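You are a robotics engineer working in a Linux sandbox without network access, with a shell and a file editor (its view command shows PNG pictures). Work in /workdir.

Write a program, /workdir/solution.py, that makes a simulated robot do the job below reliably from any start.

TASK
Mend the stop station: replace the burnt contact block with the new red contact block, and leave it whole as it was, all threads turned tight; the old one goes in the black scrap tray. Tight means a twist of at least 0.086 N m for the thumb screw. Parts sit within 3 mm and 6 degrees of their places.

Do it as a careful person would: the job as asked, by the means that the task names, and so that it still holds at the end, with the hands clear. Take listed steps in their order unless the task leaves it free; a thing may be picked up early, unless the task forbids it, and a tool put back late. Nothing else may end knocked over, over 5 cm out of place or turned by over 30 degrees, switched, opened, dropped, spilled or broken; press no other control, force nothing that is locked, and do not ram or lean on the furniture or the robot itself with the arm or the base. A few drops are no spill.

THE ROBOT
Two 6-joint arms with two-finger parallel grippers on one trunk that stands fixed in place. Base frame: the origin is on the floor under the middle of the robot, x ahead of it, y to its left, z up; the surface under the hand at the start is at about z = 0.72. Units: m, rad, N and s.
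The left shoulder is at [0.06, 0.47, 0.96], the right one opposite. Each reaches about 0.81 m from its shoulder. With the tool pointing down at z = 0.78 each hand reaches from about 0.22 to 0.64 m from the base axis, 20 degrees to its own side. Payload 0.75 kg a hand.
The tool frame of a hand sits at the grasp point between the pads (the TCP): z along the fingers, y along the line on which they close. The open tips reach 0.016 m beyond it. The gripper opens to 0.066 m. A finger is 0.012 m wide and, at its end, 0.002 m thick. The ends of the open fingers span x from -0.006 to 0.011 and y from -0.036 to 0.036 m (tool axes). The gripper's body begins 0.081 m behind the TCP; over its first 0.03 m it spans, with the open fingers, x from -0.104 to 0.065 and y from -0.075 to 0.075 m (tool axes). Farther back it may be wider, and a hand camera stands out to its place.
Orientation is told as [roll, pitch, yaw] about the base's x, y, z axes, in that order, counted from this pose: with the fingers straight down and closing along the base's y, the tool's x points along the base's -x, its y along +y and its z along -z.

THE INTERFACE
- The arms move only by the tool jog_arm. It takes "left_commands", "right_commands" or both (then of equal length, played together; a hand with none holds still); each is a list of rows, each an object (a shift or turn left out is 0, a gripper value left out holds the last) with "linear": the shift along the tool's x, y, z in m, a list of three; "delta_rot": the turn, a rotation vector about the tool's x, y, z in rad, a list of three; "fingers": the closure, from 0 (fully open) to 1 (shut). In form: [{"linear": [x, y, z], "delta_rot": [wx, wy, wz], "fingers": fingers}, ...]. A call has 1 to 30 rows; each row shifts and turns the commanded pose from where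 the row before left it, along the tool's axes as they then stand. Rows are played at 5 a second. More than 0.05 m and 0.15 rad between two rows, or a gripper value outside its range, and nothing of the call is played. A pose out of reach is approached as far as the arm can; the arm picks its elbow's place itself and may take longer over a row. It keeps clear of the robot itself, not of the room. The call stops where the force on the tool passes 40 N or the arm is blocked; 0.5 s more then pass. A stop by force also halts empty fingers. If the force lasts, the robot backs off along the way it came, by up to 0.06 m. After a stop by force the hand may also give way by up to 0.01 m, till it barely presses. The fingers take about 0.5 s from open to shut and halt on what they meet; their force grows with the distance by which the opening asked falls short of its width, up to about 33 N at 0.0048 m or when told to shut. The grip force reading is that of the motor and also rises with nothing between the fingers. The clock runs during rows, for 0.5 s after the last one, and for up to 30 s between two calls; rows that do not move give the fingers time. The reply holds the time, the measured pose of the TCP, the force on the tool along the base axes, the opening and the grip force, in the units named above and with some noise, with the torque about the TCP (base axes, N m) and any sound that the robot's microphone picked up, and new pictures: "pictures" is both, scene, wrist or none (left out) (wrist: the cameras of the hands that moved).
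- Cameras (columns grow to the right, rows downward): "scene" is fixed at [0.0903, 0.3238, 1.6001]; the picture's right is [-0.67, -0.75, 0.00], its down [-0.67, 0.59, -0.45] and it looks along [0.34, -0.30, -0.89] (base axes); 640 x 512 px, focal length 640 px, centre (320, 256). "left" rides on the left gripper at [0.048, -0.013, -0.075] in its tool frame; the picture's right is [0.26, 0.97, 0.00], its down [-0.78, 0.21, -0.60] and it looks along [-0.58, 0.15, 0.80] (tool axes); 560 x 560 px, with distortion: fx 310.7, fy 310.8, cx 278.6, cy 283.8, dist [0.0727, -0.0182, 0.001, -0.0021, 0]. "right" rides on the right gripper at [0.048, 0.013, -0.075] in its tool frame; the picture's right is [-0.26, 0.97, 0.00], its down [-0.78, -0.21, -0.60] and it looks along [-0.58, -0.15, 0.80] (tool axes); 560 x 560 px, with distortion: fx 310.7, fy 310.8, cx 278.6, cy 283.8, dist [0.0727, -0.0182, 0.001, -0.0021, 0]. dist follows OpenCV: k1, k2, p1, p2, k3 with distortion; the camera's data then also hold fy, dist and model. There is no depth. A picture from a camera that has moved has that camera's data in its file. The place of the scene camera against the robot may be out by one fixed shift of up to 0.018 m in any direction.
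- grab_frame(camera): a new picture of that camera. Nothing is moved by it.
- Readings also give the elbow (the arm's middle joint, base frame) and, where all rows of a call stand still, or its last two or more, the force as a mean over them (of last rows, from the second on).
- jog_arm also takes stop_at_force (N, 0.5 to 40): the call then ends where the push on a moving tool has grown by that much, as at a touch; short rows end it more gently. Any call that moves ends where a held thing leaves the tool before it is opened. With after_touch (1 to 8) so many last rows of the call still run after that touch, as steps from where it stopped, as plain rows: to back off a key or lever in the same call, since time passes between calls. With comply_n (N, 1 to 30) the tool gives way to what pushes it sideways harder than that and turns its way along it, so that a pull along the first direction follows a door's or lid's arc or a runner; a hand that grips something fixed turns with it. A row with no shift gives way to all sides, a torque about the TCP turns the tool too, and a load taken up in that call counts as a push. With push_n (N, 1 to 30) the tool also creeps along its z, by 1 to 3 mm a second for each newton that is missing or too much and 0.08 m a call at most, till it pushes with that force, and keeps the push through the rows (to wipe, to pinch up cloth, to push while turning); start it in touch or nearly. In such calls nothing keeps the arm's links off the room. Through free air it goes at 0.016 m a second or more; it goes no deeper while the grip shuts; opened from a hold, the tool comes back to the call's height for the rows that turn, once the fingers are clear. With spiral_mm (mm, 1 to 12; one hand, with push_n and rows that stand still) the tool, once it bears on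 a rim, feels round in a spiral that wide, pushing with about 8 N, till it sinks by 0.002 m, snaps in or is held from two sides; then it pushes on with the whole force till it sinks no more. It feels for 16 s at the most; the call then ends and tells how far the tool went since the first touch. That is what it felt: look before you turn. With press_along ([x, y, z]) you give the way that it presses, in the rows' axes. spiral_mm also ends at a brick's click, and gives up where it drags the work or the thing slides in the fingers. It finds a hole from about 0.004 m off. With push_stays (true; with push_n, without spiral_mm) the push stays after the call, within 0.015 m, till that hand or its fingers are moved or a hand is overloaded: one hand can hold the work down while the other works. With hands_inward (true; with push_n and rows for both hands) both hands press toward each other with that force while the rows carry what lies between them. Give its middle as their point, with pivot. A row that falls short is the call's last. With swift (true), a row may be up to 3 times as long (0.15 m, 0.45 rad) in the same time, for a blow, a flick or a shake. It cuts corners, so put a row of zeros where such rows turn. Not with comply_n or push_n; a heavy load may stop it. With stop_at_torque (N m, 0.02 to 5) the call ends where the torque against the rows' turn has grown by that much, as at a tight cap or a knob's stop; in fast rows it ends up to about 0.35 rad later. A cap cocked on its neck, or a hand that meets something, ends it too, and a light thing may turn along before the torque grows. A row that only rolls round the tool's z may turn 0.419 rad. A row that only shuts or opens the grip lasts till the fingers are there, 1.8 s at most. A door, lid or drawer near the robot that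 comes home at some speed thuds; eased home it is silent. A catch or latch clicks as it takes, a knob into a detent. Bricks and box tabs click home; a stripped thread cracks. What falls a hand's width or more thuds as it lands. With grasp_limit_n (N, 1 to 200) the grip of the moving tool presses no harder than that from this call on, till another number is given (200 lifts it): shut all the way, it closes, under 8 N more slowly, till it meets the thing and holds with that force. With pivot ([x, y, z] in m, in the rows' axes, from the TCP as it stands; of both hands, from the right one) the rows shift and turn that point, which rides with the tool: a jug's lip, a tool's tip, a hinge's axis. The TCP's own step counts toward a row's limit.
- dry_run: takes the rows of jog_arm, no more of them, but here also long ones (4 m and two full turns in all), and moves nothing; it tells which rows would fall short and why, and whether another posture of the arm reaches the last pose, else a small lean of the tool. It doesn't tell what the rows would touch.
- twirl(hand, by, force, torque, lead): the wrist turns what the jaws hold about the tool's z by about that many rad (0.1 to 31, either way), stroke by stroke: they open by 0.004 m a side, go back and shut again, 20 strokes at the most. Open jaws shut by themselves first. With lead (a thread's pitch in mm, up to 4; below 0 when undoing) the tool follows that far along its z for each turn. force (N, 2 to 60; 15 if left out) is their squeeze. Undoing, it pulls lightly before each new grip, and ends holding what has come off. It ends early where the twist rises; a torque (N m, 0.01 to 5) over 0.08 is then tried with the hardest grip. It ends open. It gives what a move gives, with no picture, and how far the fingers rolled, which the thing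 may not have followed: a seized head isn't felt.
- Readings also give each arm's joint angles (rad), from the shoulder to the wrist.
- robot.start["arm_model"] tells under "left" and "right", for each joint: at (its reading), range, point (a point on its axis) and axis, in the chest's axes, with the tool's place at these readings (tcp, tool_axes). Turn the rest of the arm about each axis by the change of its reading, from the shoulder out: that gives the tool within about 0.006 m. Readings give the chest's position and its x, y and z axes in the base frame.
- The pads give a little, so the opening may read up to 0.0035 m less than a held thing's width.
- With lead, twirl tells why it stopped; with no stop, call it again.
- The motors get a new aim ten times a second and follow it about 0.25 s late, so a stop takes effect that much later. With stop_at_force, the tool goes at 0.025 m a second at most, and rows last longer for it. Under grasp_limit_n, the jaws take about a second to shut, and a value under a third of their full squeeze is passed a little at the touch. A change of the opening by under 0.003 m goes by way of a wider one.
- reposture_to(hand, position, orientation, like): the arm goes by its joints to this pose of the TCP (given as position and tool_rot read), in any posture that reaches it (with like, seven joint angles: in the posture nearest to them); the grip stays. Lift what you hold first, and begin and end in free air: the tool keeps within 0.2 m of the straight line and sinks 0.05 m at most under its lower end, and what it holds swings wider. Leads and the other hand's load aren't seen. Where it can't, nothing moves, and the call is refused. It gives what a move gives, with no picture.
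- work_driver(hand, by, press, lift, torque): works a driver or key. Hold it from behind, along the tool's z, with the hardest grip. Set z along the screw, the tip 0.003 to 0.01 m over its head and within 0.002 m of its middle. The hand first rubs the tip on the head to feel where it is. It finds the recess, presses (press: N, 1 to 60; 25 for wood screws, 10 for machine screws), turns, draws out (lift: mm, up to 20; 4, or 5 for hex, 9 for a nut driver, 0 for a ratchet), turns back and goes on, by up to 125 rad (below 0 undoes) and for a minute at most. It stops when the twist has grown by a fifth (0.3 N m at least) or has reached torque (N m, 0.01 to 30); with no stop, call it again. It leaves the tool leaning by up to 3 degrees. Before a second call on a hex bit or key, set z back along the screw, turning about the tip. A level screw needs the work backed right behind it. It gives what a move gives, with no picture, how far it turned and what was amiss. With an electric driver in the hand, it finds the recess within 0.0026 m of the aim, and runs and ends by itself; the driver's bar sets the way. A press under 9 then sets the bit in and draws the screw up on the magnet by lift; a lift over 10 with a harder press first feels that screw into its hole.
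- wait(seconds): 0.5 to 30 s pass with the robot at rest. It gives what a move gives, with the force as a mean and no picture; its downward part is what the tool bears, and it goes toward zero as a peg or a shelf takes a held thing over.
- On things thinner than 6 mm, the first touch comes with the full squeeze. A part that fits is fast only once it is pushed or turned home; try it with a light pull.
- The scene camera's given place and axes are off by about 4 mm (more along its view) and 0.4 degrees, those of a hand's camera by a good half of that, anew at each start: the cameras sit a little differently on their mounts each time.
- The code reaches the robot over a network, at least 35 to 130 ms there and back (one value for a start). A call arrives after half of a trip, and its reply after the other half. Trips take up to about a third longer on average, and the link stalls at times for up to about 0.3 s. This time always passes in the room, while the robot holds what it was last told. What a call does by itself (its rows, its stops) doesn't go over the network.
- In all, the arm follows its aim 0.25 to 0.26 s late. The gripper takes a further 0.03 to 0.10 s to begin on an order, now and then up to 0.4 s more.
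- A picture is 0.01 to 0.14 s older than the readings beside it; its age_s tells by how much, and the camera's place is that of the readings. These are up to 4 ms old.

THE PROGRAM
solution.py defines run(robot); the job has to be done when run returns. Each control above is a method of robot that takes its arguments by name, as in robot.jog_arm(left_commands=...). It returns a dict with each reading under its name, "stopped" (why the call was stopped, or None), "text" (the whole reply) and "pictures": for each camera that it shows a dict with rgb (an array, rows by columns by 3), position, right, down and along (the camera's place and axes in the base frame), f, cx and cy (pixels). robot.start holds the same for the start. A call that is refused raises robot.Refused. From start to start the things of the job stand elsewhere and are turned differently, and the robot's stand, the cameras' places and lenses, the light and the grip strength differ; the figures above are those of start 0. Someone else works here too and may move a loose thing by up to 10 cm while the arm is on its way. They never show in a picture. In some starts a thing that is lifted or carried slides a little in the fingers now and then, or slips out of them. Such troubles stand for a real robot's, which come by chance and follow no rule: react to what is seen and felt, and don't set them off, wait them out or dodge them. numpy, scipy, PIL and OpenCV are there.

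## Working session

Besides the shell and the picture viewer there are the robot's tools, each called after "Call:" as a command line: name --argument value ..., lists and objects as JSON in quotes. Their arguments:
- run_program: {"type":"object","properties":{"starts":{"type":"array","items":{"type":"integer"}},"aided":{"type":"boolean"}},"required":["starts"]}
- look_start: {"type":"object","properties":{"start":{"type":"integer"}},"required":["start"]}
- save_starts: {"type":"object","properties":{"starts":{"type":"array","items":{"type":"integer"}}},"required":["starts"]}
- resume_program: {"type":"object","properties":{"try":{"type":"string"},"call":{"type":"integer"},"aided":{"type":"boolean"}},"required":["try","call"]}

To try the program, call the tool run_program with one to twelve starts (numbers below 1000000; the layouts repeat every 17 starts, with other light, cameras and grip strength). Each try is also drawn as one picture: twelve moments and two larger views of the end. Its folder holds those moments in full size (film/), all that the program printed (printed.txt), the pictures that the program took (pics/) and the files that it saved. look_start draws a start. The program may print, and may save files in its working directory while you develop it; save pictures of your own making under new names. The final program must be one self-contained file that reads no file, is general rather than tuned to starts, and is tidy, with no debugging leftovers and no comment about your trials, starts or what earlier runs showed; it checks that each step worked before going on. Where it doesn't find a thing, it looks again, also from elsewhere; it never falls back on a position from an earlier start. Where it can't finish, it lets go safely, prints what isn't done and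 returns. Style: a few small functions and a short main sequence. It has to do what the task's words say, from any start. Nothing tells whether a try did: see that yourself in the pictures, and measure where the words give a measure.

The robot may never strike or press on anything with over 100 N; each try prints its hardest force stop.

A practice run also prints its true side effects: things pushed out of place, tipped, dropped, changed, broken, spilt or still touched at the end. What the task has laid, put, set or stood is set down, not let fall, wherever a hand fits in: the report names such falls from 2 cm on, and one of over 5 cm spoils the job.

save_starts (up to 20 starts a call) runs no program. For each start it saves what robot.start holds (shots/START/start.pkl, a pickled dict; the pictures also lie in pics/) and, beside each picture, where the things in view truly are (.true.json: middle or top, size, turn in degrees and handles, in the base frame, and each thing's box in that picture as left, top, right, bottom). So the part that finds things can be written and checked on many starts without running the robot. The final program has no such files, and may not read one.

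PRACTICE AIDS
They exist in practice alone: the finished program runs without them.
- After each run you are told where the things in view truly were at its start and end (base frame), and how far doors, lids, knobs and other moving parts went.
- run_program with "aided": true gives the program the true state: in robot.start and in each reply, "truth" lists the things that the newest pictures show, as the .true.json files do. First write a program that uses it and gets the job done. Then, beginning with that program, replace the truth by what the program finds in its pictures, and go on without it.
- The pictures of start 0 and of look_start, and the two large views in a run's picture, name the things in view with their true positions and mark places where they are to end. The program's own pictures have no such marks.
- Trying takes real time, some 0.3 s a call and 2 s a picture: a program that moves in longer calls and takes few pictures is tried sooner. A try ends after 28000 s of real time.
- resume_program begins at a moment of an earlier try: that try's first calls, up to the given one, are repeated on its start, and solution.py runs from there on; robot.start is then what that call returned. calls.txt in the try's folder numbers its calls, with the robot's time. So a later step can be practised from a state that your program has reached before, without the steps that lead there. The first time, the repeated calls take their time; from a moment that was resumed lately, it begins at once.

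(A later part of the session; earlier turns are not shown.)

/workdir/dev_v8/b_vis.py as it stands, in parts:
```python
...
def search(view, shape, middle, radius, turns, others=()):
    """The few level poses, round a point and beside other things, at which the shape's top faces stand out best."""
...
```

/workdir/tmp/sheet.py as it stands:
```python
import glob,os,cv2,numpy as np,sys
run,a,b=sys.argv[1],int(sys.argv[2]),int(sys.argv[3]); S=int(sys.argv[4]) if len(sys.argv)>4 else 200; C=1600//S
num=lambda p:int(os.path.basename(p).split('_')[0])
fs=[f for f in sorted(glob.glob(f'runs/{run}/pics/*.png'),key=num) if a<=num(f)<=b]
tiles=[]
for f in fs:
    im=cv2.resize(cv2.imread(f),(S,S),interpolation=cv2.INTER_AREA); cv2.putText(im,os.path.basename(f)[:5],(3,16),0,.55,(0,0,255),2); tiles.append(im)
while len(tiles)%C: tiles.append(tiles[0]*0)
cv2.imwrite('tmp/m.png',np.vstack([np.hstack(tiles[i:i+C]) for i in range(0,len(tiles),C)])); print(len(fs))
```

View /workdir/tmp/m1.png

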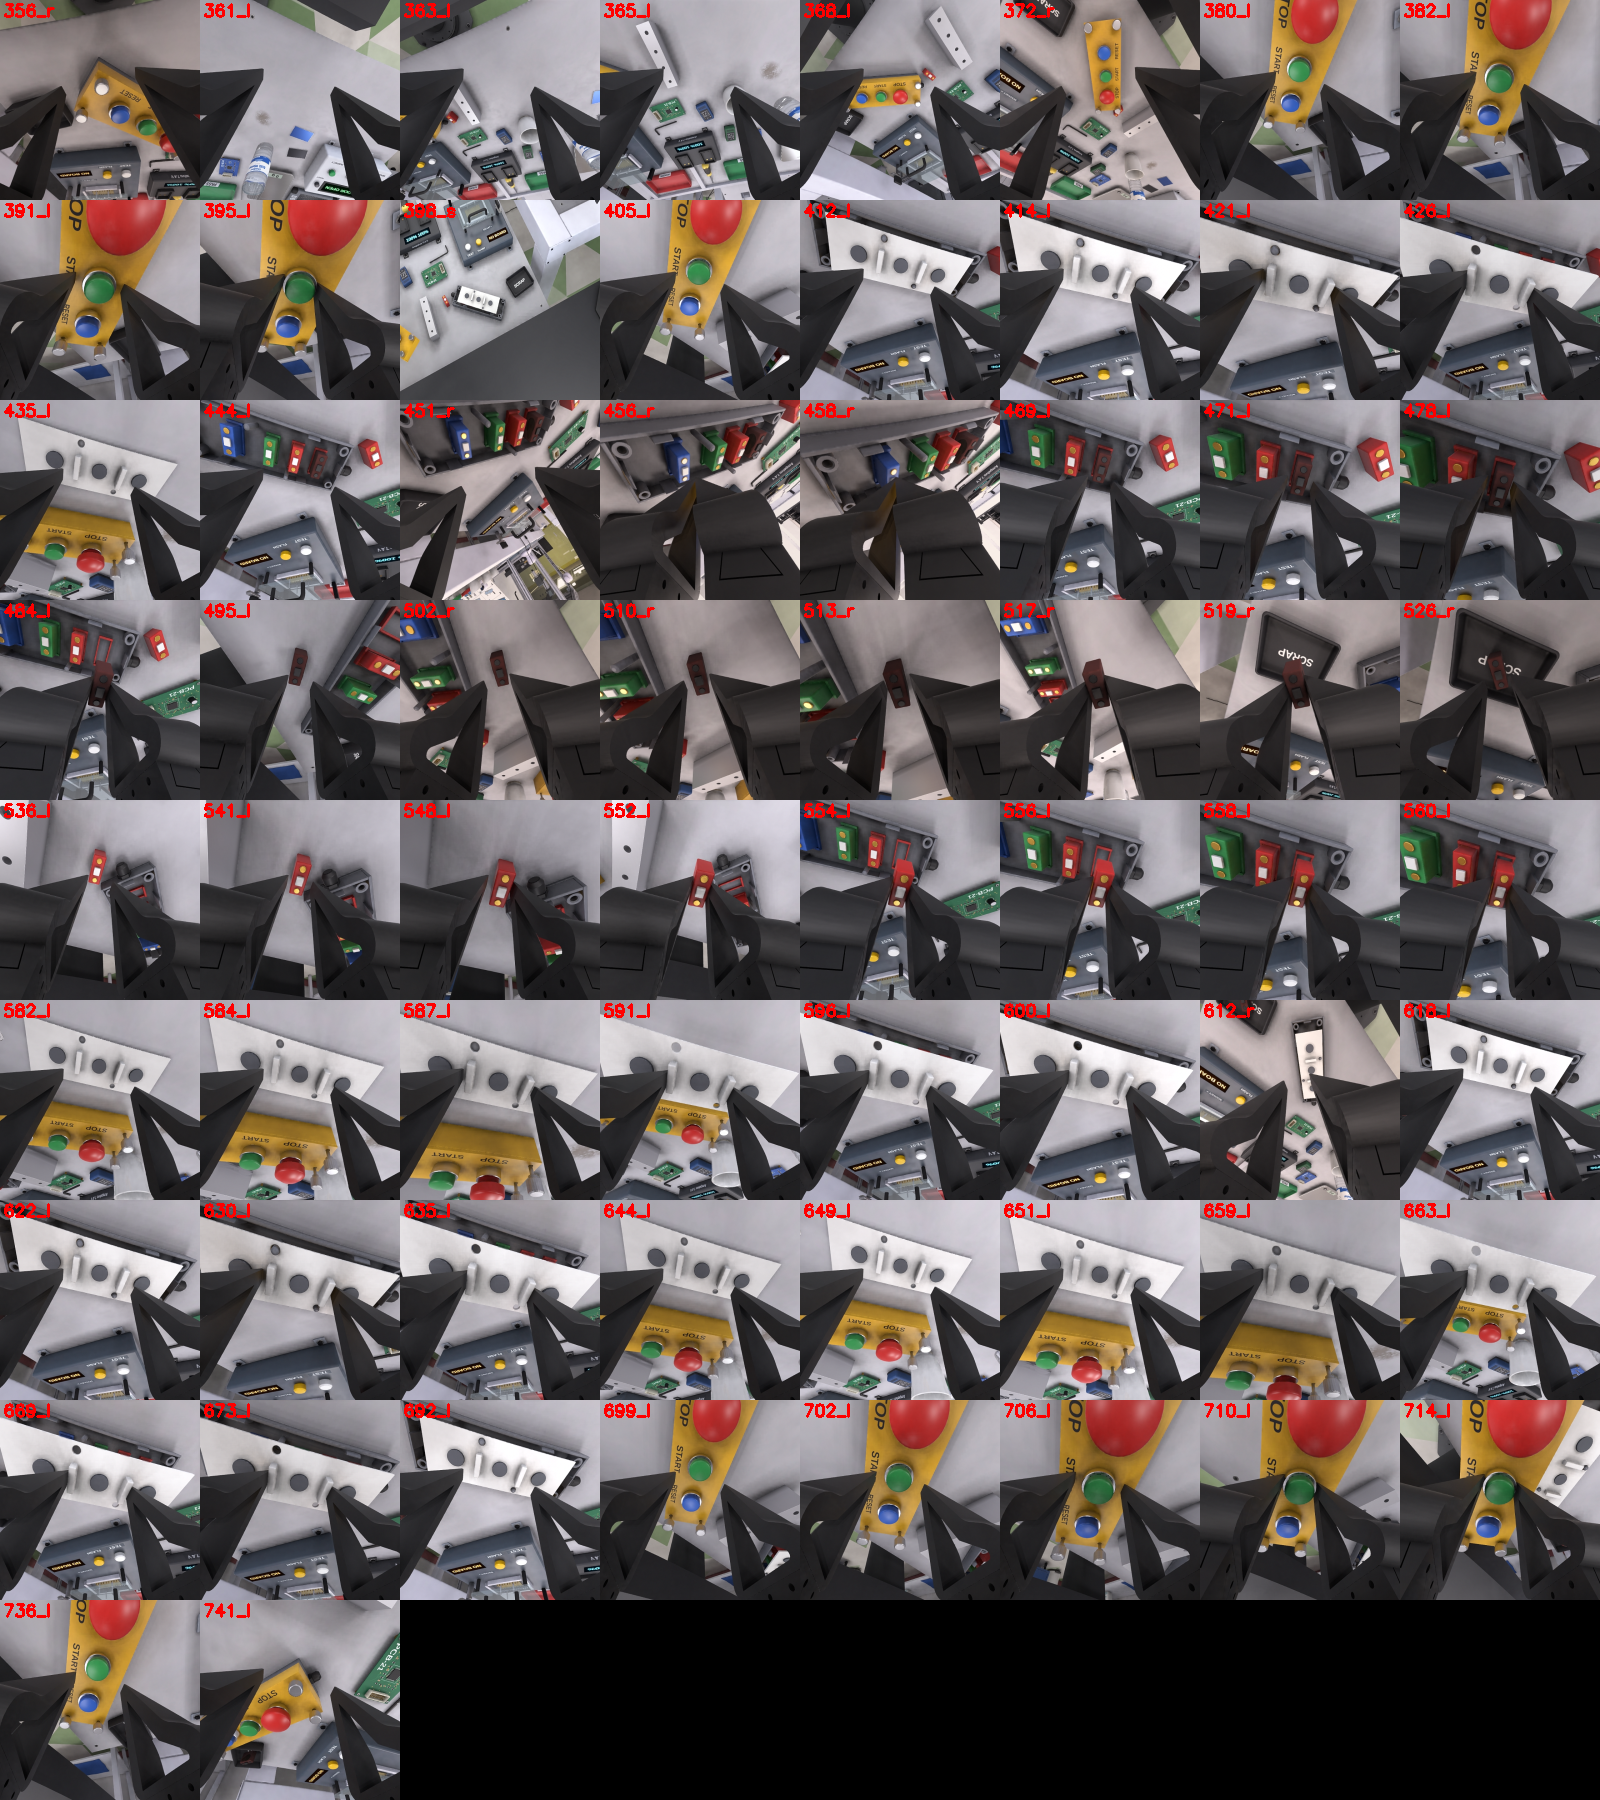

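```bash
cd /workdir; cat > tmp/ang.py <<'E'
import glob,re
for f in sorted(glob.glob('runs/0[3-6]*/log.txt')):
    L=open(f).read().split('STEP ')
    for s in L:
        h=s.split('\n')[0]
        if ' tighten ' not in h: continue
        seq=[]
        for l in s.split('\n'):
            m=re.search(r'look \d+ (\w) lid.*screw (-?\d+)',l)
            if m: seq.append(m.group(2)); side=m.group(1)
            m=re.search(r'stroke (\S+) rolled (\S+) rise (\S+) ?(STOP)?',l)
            if m: seq.append('[%s%s]'%(m.group(2),'S' if m.group(4) else ''))
        if any(x[0]!='[' for x in seq): print(f.split('/')[1],side,' '.join(seq))
E
python3 tmp/ang.py | tail -70
```

```text
057_start1015 l 0 0 [5.50] 45 [5.49] 90 [5.49] 136 [5.49] -180 [5.48] -135 [5.49] -90 [0.48] -117 [5.30S] -35 [0.19S] -35 [0.87] -36 [0.04S] -36
057_start1015 l -2 -2 [5.49] 44 [5.49] 89 [5.49] 135 [5.49] -180 [5.49] -135 [5.50] -90 [0.48] -117 [5.47S] -66 [0.04S] -68 [0.88] -75 [0.15S] -75
057_start1015 l -2 -2 [5.50] 44 [5.49] 89 [5.49] 135 [5.50] 179 [5.49] -134 [5.49] -89 [0.49] -117 [4.88S] -34 [0.10S] -34 [0.88] -38 [0.03S] -38
057_start1019 l -9 -9 [5.50] 35 [5.49] 82 [5.49] 127 [5.50] 172 [5.49] -142 [0.48] -170 [5.49] -124 [0.48] -151 [4.71S] -30 [0.06S] -33 [0.86] -45 [0.02S] -45
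057_start1019 l -8 -8 [5.49] 39 [5.49] 86 [5.50] 132 [5.49] 177 [5.48] -137 [5.49] -92 [0.49] -119 [5.12S] -42 [0.02S] -42 [0.87] -43 [0.03S] -43
057_start1019 r 2 2 [5.49] 47 [5.49] 92 [5.50] 139 [5.50] -176 [5.49] -131 [5.49] -86 [0.49] -113 [4.84S] -28 [0.03S] -29 [0.88] -35 [0.03S] -35
057_start1019 r 4 4 [5.49] 51 [5.49] 97 [5.49] 144 [5.49] -171 [5.50] -126 [5.50] -80 [0.47] -107 [4.86S] -22 [0.14S] -23 [0.87] -32 [0.03S] -32
057_start1021 l -2 -2 [5.50] 44 [5.50] 90 [5.49] 136 [5.49] -178 [5.48] -132 [0.48] -159 [5.48] -112 [0.48] -139 [5.47S] -55 [0.02S] -55 [0.87] -56 [0.06S] -56
057_start1021 l -12 -12 [5.49] 34 [5.51] 80 [5.49] 124 [5.49] 171 [5.50] -144 [5.48] -97 [0.49] -125 [5.29S] -42 [0.04S] -42 [0.87] -45 [0.04S] -46
057_start1021 r 7 7 [5.50] 52 [5.49] 96 [5.49] 141 [5.49] -173 [5.49] -128 [5.49] -83 [0.49] -111 [4.86S] -22 [0.14S] -21 [0.87] -26 [0.09S] -26
057_start1021 r 3 3 [5.50] 49 [5.49] 96 [5.49] 142 [5.49] -170 [5.49] -124 [5.49] -78 [0.48] -105 [5.25S] -23 [0.09S] -27 [0.87] -33 [0.08S] -33
057_start1023 l -7 -7 [5.49] 38 [5.50] 85 [5.50] 130 [5.49] 176 [5.49] -138 [0.49] -164 [5.50] -120 [0.47] -146 [5.15S] -41 [0.01S] -41 [0.87] -42 [0.07S] -43
057_start1023 l 8 8 [5.50] 53 [5.49] 98 [5.50] 142 [5.49] -172 [5.49] -128 [0.49] -156 [5.48] -110 [0.49] -138 [4.38S] -17 [0.11S] -19 [0.88] -27 [0.30S] -29
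057_start1023 l -4 -4 -4 -4
057_start1024 l -5 -5 [5.50] 40 [5.49] 86 [5.49] 133 [5.49] 178 [5.49] -137 [5.49] -91 [0.48] -118 [5.10S] -23 [0.03S] -23 [0.88] -39 [0.02S] -39
057_start1024 l -2 -2 [5.50] 44 [5.49] 90 [5.50] 135 [5.49] -179 [5.50] -134 [5.49] -89 [0.49] -117 [5.06S] -36 [0.03S] -36 [0.88] -37 [0.02S] -38
057_start1024 r -5 -5 [5.49] 40 [5.50] 85 [5.49] 131 [5.49] 176 [5.49] -140 [5.49] -94 [0.48] -122 [4.59S] -24 [0.47] -36 [0.18S] -18 [0.47] -32 [0.27S] -23 [0.16S] -31 [0.88] -36 [0.31S] -39
057_start1024 r -5 -5 [5.50] 41 [5.49] 86 [5.49] 134 [5.50] -180 [5.48] -134 [5.49] -88 [0.47] -115 [5.16S] -31 [0.24S] -33 [0.88] -40 [0.03S] -40
057_start1032 l -8 -8 [5.49] 38 [5.49] 84 [5.50] 129 [5.49] 174 [5.49] -140 [5.48] -95 [0.48] -122 [4.76S] -32 [0.01S] -32 [0.88] -43 [0.05S] -43
057_start1032 l -9 -9 [5.49] 37 [5.49] 84 [5.49] 129 [5.49] 175 [5.49] -140 [5.49] -95 [0.48] -122 [5.10S] -44 [0.03S] -44 [0.88] -45 [0.04S] -45
057_start1032 l -7 -7 [5.50] 39 [5.50] 85 [5.49] 132 [5.50] 177 [5.49] -137 [5.49] -92 [0.49] -119 [4.94S] -37 [0.02S] -37 [0.87] -43 [0.03S] -43
057_start1032 l -7 -7 [5.51] 38 [5.50] 84 [5.49] 129 [5.49] 175 [5.49] -140 [5.50] -95 [0.49] -122 [5.16S] -50 [0.06S] -51 [0.87] -61 [0.03S] -61
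057_start1038 l -11 -11 [5.49] 35 [5.49] 79 [5.49] 125 [5.48] 170 [5.48] -145 [0.47] -172 [5.49] -127 [0.47] -154 [4.43S] -41 [0.02S] -41 [0.88] -45 [0.24S] -46
057_start1038 l -11 -11 [5.48] 35 [5.48] 81 [5.49] 126 [5.50] 173 [5.49] -141 [5.49] -96 [0.48] -122 [5.47S] -45 [0.02S] -46 [0.88] -47 [0.01S] -47
057_start1038 r 5 5 [5.49] 51 [5.49] 96 [5.49] 142 [5.49] -172 [5.49] -126 [5.50] -82 [0.48] -109 [4.91S] -9 [0.08S] -13 [0.87] -28 [0.02S] -26
057_start1038 l 2 2 [5.49] 48 [5.49] 96 [5.49] 141 [5.49] -173 [5.49] -126 [5.49] -80 [0.48] -108 [5.49] -61 [0.48] -88 [0.63S] -115 [0.07S] -117 [0.88] -125 [0.05S] -126
057_start1040 l -10 -10 [5.49] 36 [5.49] 80 [5.49] 125 [5.50] 170 [5.50] -146 [5.50] -102 [0.49] -130 [5.34S] -46 [0.03S] -45 [0.89] -45 [0.16S] -46
057_start1040 l -6 -6 [5.49] 39 [5.49] 83 [5.49] 129 [5.49] 174 [5.49] -140 [5.49] -96 [0.49] -124 [5.01S] -27 [0.03S] -29 [0.89] -41 [0.07S] -41
057_start1040 l -6 -6 [5.49] 40 [5.50] 86 [5.49] 133 [5.49] 179 [5.48] -135 [5.50] -91 [0.49] -119 [5.47S] -40 [0.02S] -40 [0.88] -41 [0.03S] -41
057_start1040 l -7 -7 [5.49] 39 [5.49] 85 [5.50] 130 [5.49] 176 [5.50] -139 [5.49] -94 [0.49] -121 [5.16S] -31 [0.07S] -32 [0.88] -44 [0.03S] -43
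061_start1057 l -4 -4 [5.50] 41 [5.49] 86 [5.48] 132 [5.50] 176 [5.50] -139 [5.50] -94 [0.49] -122 [4.93S] -29 [0.03S] -31 [0.89] -39 [0.15S] -40
061_start1057 l -8 -8 [5.49] 39 [5.49] 84 [5.50] 129 [5.49] 174 [5.49] -140 [5.49] -95 [0.50] -124 [4.86S] -38 [0.06S] -37 [0.88] -44 [0.07S] -44
061_start1057 l 0 0 [5.50] 45 [5.49] 91 [5.49] 137 [5.49] -177 [5.49] -133 [5.49] -88 [0.48] -116 [5.02S] -15 [0.15S] -24 [0.89] -34 [0.02S] -34
061_start1057 l 0 0 [5.50] 45 [5.49] 90 [5.49] 136 [5.50] -179 [5.49] -134 [5.49] -89 [0.48] -117 [4.75S] -25 [0.07S] -27 [0.88] -37 [0.04S] -37
061_start344 l -9 -9 [5.50] 37 [5.50] 82 [5.50] 128 [5.50] 173 [5.50] -141 [5.49] -96 [0.48] -124 [5.48] -47 [0.04S] -47 [0.87] -49 [0.03S] -48
061_start344 l -3 -3 [5.50] 43 [5.49] 89 [5.50] 134 [5.50] 179 [5.50] -136 [5.49] -90 [0.49] -118 [5.07S] -39 [0.01S] -39 [0.88] -43 [0.03S] -43
061_start344 r -10 -10 [5.49] 35 [5.49] 81 [5.50] 127 [5.50] 172 [5.49] -143 [5.49] -97 [0.48] -124 [4.79S] -36 [0.11S] -38 [0.87] -47 [0.21S] -47
061_start344 r 1 1 [5.49] 47 [5.49] 92 [5.49] 136 [5.49] -177 [5.49] -131 [5.49] -85 [0.49] -114 [4.92S] -37 [0.29S] -38 [0.88] -39 [0.00S] -39
061_start353 l -8 -8 [5.50] 38 [5.50] 83 [5.48] 129 [5.49] 175 [5.48] -138 [5.49] -94 [0.47] -121 [4.78S] -26 [0.44S] -42 [0.87] -43 [0.48] -46 [1.27S] -46 [0.16S] -47 [0.87] -48 [0.47] -51 [0.21S] -49 [0.23S] -49 [0.87] -50 [0.21S] -51
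061_start353 l 1 1 [5.49] 47 [5.49] 93 [5.49] 138 [5.50] -177 [5.49] -131 [5.49] -86 [0.49] -113 [5.20S] -25 [0.39S] -34 [0.86] -35 [0.06S] -36
061_start353 l -1 -1 [5.49] 44 [5.49] 88 [5.49] 133 [5.48] -180 [5.49] -136 [5.49] -89 [0.49] -116 [5.48] -29 -16 -16 [0.24S] -29 [0.04S] -29 [0.88] -33 [0.00S] -33
061_start353 r 1 1 [5.49] 45 [5.49] 89 [5.49] 135 [5.50] 179 [5.50] -138 [5.50] -52 [0.49] -78 [5.45S] -23 [0.01S] -23 [0.88] -34 [0.04S] -33
062_start1032 l -7 -7 [5.49] 37 [5.48] 83 [5.49] 127 [5.50] 171 [5.49] -143 [5.49] -99 [0.47] -127 [5.47S] -46 [0.02S] -46 [0.88] -46 [0.02S] -46
062_start1032 l -6 -6 [5.50] 38 [5.50] 83 [5.49] 128 [5.49] 173 [5.49] -142 [5.49] -97 [0.48] -125 [4.65S] -28 [0.14S] -36 [0.88] -41 [0.24S] -43
062_start1032 l 0 0 [5.49] 45 [5.49] 90 [5.49] 135 [5.50] 179 [5.50] -136 [5.49] -91 [0.48] -119 [4.81S] -15 [0.05S] -18 [0.89] -36 [0.10S] -37
062_start1032 l -3 -3 [5.49] 42 [5.49] 88 [5.50] 133 [5.51] 177 [5.49] -139 [5.49] -94 [0.49] -122 [5.31S] -42 [0.04S] -42 [0.87] -43 [0.02S] -43
062_start1038 l -7 -7 [5.50] 37 [5.49] 83 [5.49] 128 [5.49] 173 [5.47] -142 [5.49] -97 [0.48] -124 [4.72S] -32 [0.05S] -33 [0.88] -41 [0.07S] -41
062_start1038 l -11 -11 [5.50] 34 [5.49] 80 [5.50] 125 [5.49] 171 [5.50] -145 [5.49] -99 [0.49] -127 [4.63S] -31 [0.04S] -33 [0.88] -49 [0.03S] -49
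062_start1038 l 0 0 [5.50] 44 [5.50] 88 [5.49] 133 [5.48] 177 [5.49] -139 [5.48] -93 [0.48] -121 [5.48S] -50 [0.01S] -50 [0.87] -51 [0.03S] -51
062_start1038 l 1 1 [5.49] 47 [5.48] 94 [5.50] 139 [5.49] -175 [5.49] -129 [5.48] -82 [0.48] -109 [4.81S] -19 [0.07S] -23 [0.88] -35 [0.10S] -35
062_start1066 l -8 -8 [5.49] 37 [5.49] 83 [5.49] 128 [5.49] 174 [5.50] -141 [5.49] -96 [0.49] -124 [5.46S] -45 [0.04S] -45 [0.88] -46 [0.04S] -46
062_start1066 l -4 -4 [5.50] 41 [5.49] 86 [5.49] 131 [5.49] 177 [5.49] -138 [5.50] -94 [0.49] -122 [5.33S] -41 [0.02S] -41 [0.87] -42 [0.06S] -42
062_start1066 l -7 -7 [5.49] 39 [5.49] 84 [5.50] 131 [5.49] 176 [5.49] -138 [5.49] -93 [0.49] -121 [5.18S] -31 [0.06S] -32 [0.87] -44 [0.03S] -44
062_start1066 l -7 -7 [5.49] 38 [5.49] 84 [5.49] 129 [5.50] 175 [5.48] -138 [5.49] -93 [0.48] -121 [5.15S] -45 [0.03S] -46 [0.87] -46 [0.04S] -47
062_start350 l 5 5 [5.49] 51 [5.49] 98 [5.49] 143 [5.49] -173 [5.49] -127 [5.49] -82 [0.48] -109 [5.10S] -22 [0.09S] -22 [0.88] -30 [0.03S] -30
062_start350 l -7 -7 [5.49] 38 [5.50] 83 [5.50] 128 [5.49] 173 [5.49] -142 [5.49] -97 [0.47] -125 [4.97S] -29 [0.04S] -32 [0.88] -42 [0.02S] -40
062_start350 r -3 -3 [5.50] 43 [5.50] 87 [5.49] 133 [5.49] 178 [5.49] -136 [5.49] -91 [0.49] -119 [4.96S] -37 [0.03S] -35 [0.87] -36 [0.02S] -36
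062_start350 r 3 3 [5.49] 48 [5.49] 94 [5.49] 140 [5.49] -175 [5.49] -129 [5.49] -83 [0.48] -110 [5.48] -33 [0.03S] -33 [0.88] -34 [0.02S] -34
065_start1010 l 0 0 [5.50] 47 [5.49] 93 [5.49] 140 [5.49] -174 [5.50] -128 [5.49] -83 [0.48] -110 [5.49] -36 [0.19S] -39 [0.86] -39 [0.07S] -40
065_start1010 l -10 -10 [5.50] 37 [5.50] 82 [5.49] 127 [5.49] 173 [5.49] -142 [5.50] -97 [0.48] -125 [4.90S] -39 [0.04S] -40 [0.87] -45 [0.13S] -46
065_start1010 l -8 -8 [5.50] 37 [5.50] 84 [5.49] 130 [5.48] 178 [5.49] -137 [5.49] -90 [0.48] -118 [5.24S] -38 [0.02S] -38 [0.87] -44 [0.01S] -44
065_start1010 l -10 -10 [5.49] 36 [5.49] 82 [5.49] 127 [5.49] 173 [5.49] -141 [5.49] -96 [0.49] -123 [5.47S] -49 [0.05S] -49 [0.86] -50 [0.09S] -51
066_start1007 l -3 -3 [5.49] 43 [5.50] 88 [5.50] 134 [5.49] 178 [5.50] -136 [0.48] -165 [5.50] -119 [0.49] -147 [4.56S] -19 [0.21S] -30 [0.88] -37 [0.02S] -37
066_start1007 l -5 -5 [5.49] 41 [5.50] 87 [5.49] 132 [5.49] 178 [5.49] -136 [5.49] -91 [0.49] -118 [5.35S] -56 [0.22S] -57 [0.88] -57 [0.03S] -57
066_start1007 r -6 -6 [5.50] 39 [5.48] 85 [5.49] 130 [5.50] 176 [5.49] -138 [5.49] -93 [0.49] -121 [4.97S] -43 [0.15S] -51 [0.87] -55 [0.11S] -55
066_start1007 r -1 -1 [5.49] 49 [5.50] 94 [5.50] 141 [5.49] -173 [5.50] -128 [5.49] -83 [0.49] -111 [5.47S] -34 [0.40S] -36 [0.88] -37 [0.04S] -37
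066_start350 l 5 5 [5.50] 51 [5.49] 96 [5.49] 142 [5.49] -174 [5.49] -128 [5.49] -83 [0.49] -111 [4.95S] -28 [0.19S] -28 [0.87] -29 [0.02S] -29
066_start350 l -7 -7 [5.49] 38 [5.49] 83 [5.49] 128 [5.48] 173 [5.49] -141 [5.50] -96 [0.48] -124 [4.92S] -42 [0.19S] -43 [0.88] -44 [0.19S] -44
066_start350 r -6 -6 [5.49] 40 [5.49] 86 [5.49] 132 [5.49] 178 [5.50] -137 [5.49] -92 [0.49] -119 [5.00S] -25 [0.07S] -26 [0.89] -37 [0.03S] -36
066_start350 r -3 -3 [5.50] 43 [5.49] 89 [5.50] 135 [5.49] -179 [5.49] -132 [5.49] -87 [0.49] -115 [5.02S] -39 [0.05S] -39 [0.86] -40 [0.06S] -41
```

```bash
cd /workdir; grep -n "^SCREWS\|SCREWS =" dev/*.py; python3 - <<'E'
L=[l.split() for l in open('runs/067_start1075/calls.txt')]
t=[float(l[1]) for l in L]
print(' '.join('%d:%.1f'%(i+1,t[i]-t[i-1]) for i in range(680,len(t)) if t[i]-t[i-1]>2.0))
E
python3 tmp/sheet.py 067_start1075 736 1070 200; cp tmp/m.png tmp/m1.png
```

```text
dev/b_vis.py:5:SCREWS = [(-95, -26), (-95, 26), (95, 26), (95, -26)]
684:6.0 694:4.3 695:4.2 700:5.5 701:4.2 705:4.0 706:4.6 708:4.5 709:4.4 716:4.0 717:4.2 719:6.8 720:4.6 722:5.6 725:4.5 726:4.2 728:4.2 731:2.4 737:5.8 743:3.2 748:6.6 749:2.4 757:6.4 758:4.2 762:4.4 763:4.2 765:4.9 766:4.1 768:5.3 769:4.2 773:4.8 774:4.0 776:5.3 777:4.2 783:5.6 786:4.1 787:4.0 792:2.5 793:2.4 798:6.6 799:2.4 805:5.4 806:3.6 807:2.3 811:3.8 819:5.6 820:4.2 824:4.0 825:4.2 827:5.2 828:4.2 832:4.4 833:4.4 835:5.7 836:4.3 841:6.0 842:4.2 844:5.6 845:2.2 847:4.9 848:4.2 850:2.2 853:2.5 859:4.0 865:3.4 866:6.6 873:3.0 883:4.0 884:4.1 891:4.0 892:4.1 901:4.4 902:4.2 904:4.1 905:4.6 912:4.6 913:4.2 919:4.0 920:4.2 926:3.9 931:4.4 932:4.0 940:6.0 941:2.1 947:4.1 948:3.7 950:2.5 960:2.4 973:3.0 978:4.4 993:2.6 994:2.6 996:5.3 998:3.8 1002:2.8 1003:2.2 1004:5.4
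59
```

View /workdir/tmp/m1.png

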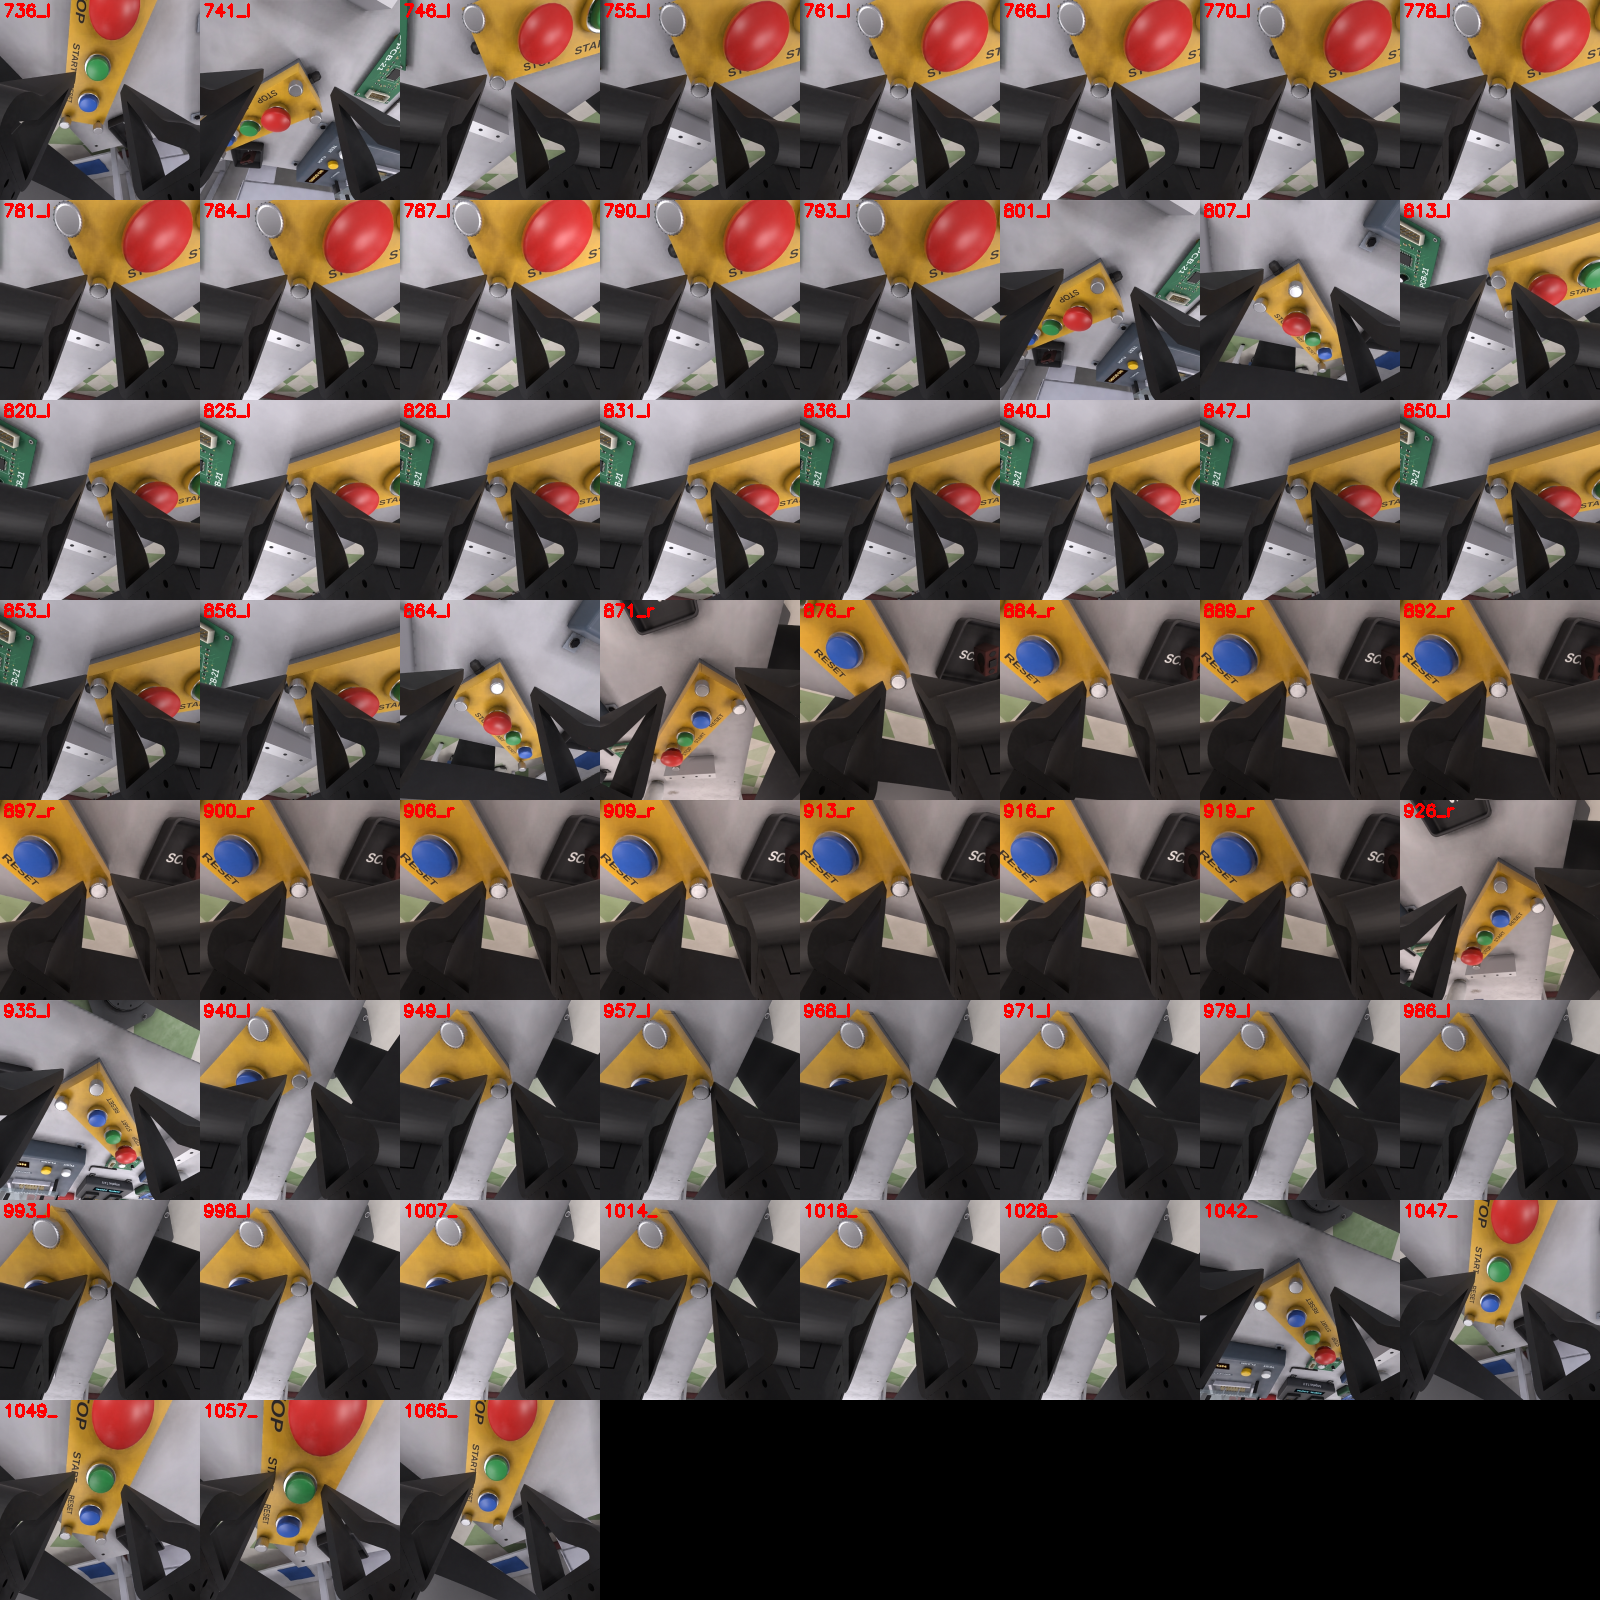

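```bash
cd /workdir; python3 tmp/sheet.py 067_start1074 400 760 200; cp tmp/m.png tmp/m1.png
```

```text
62
```

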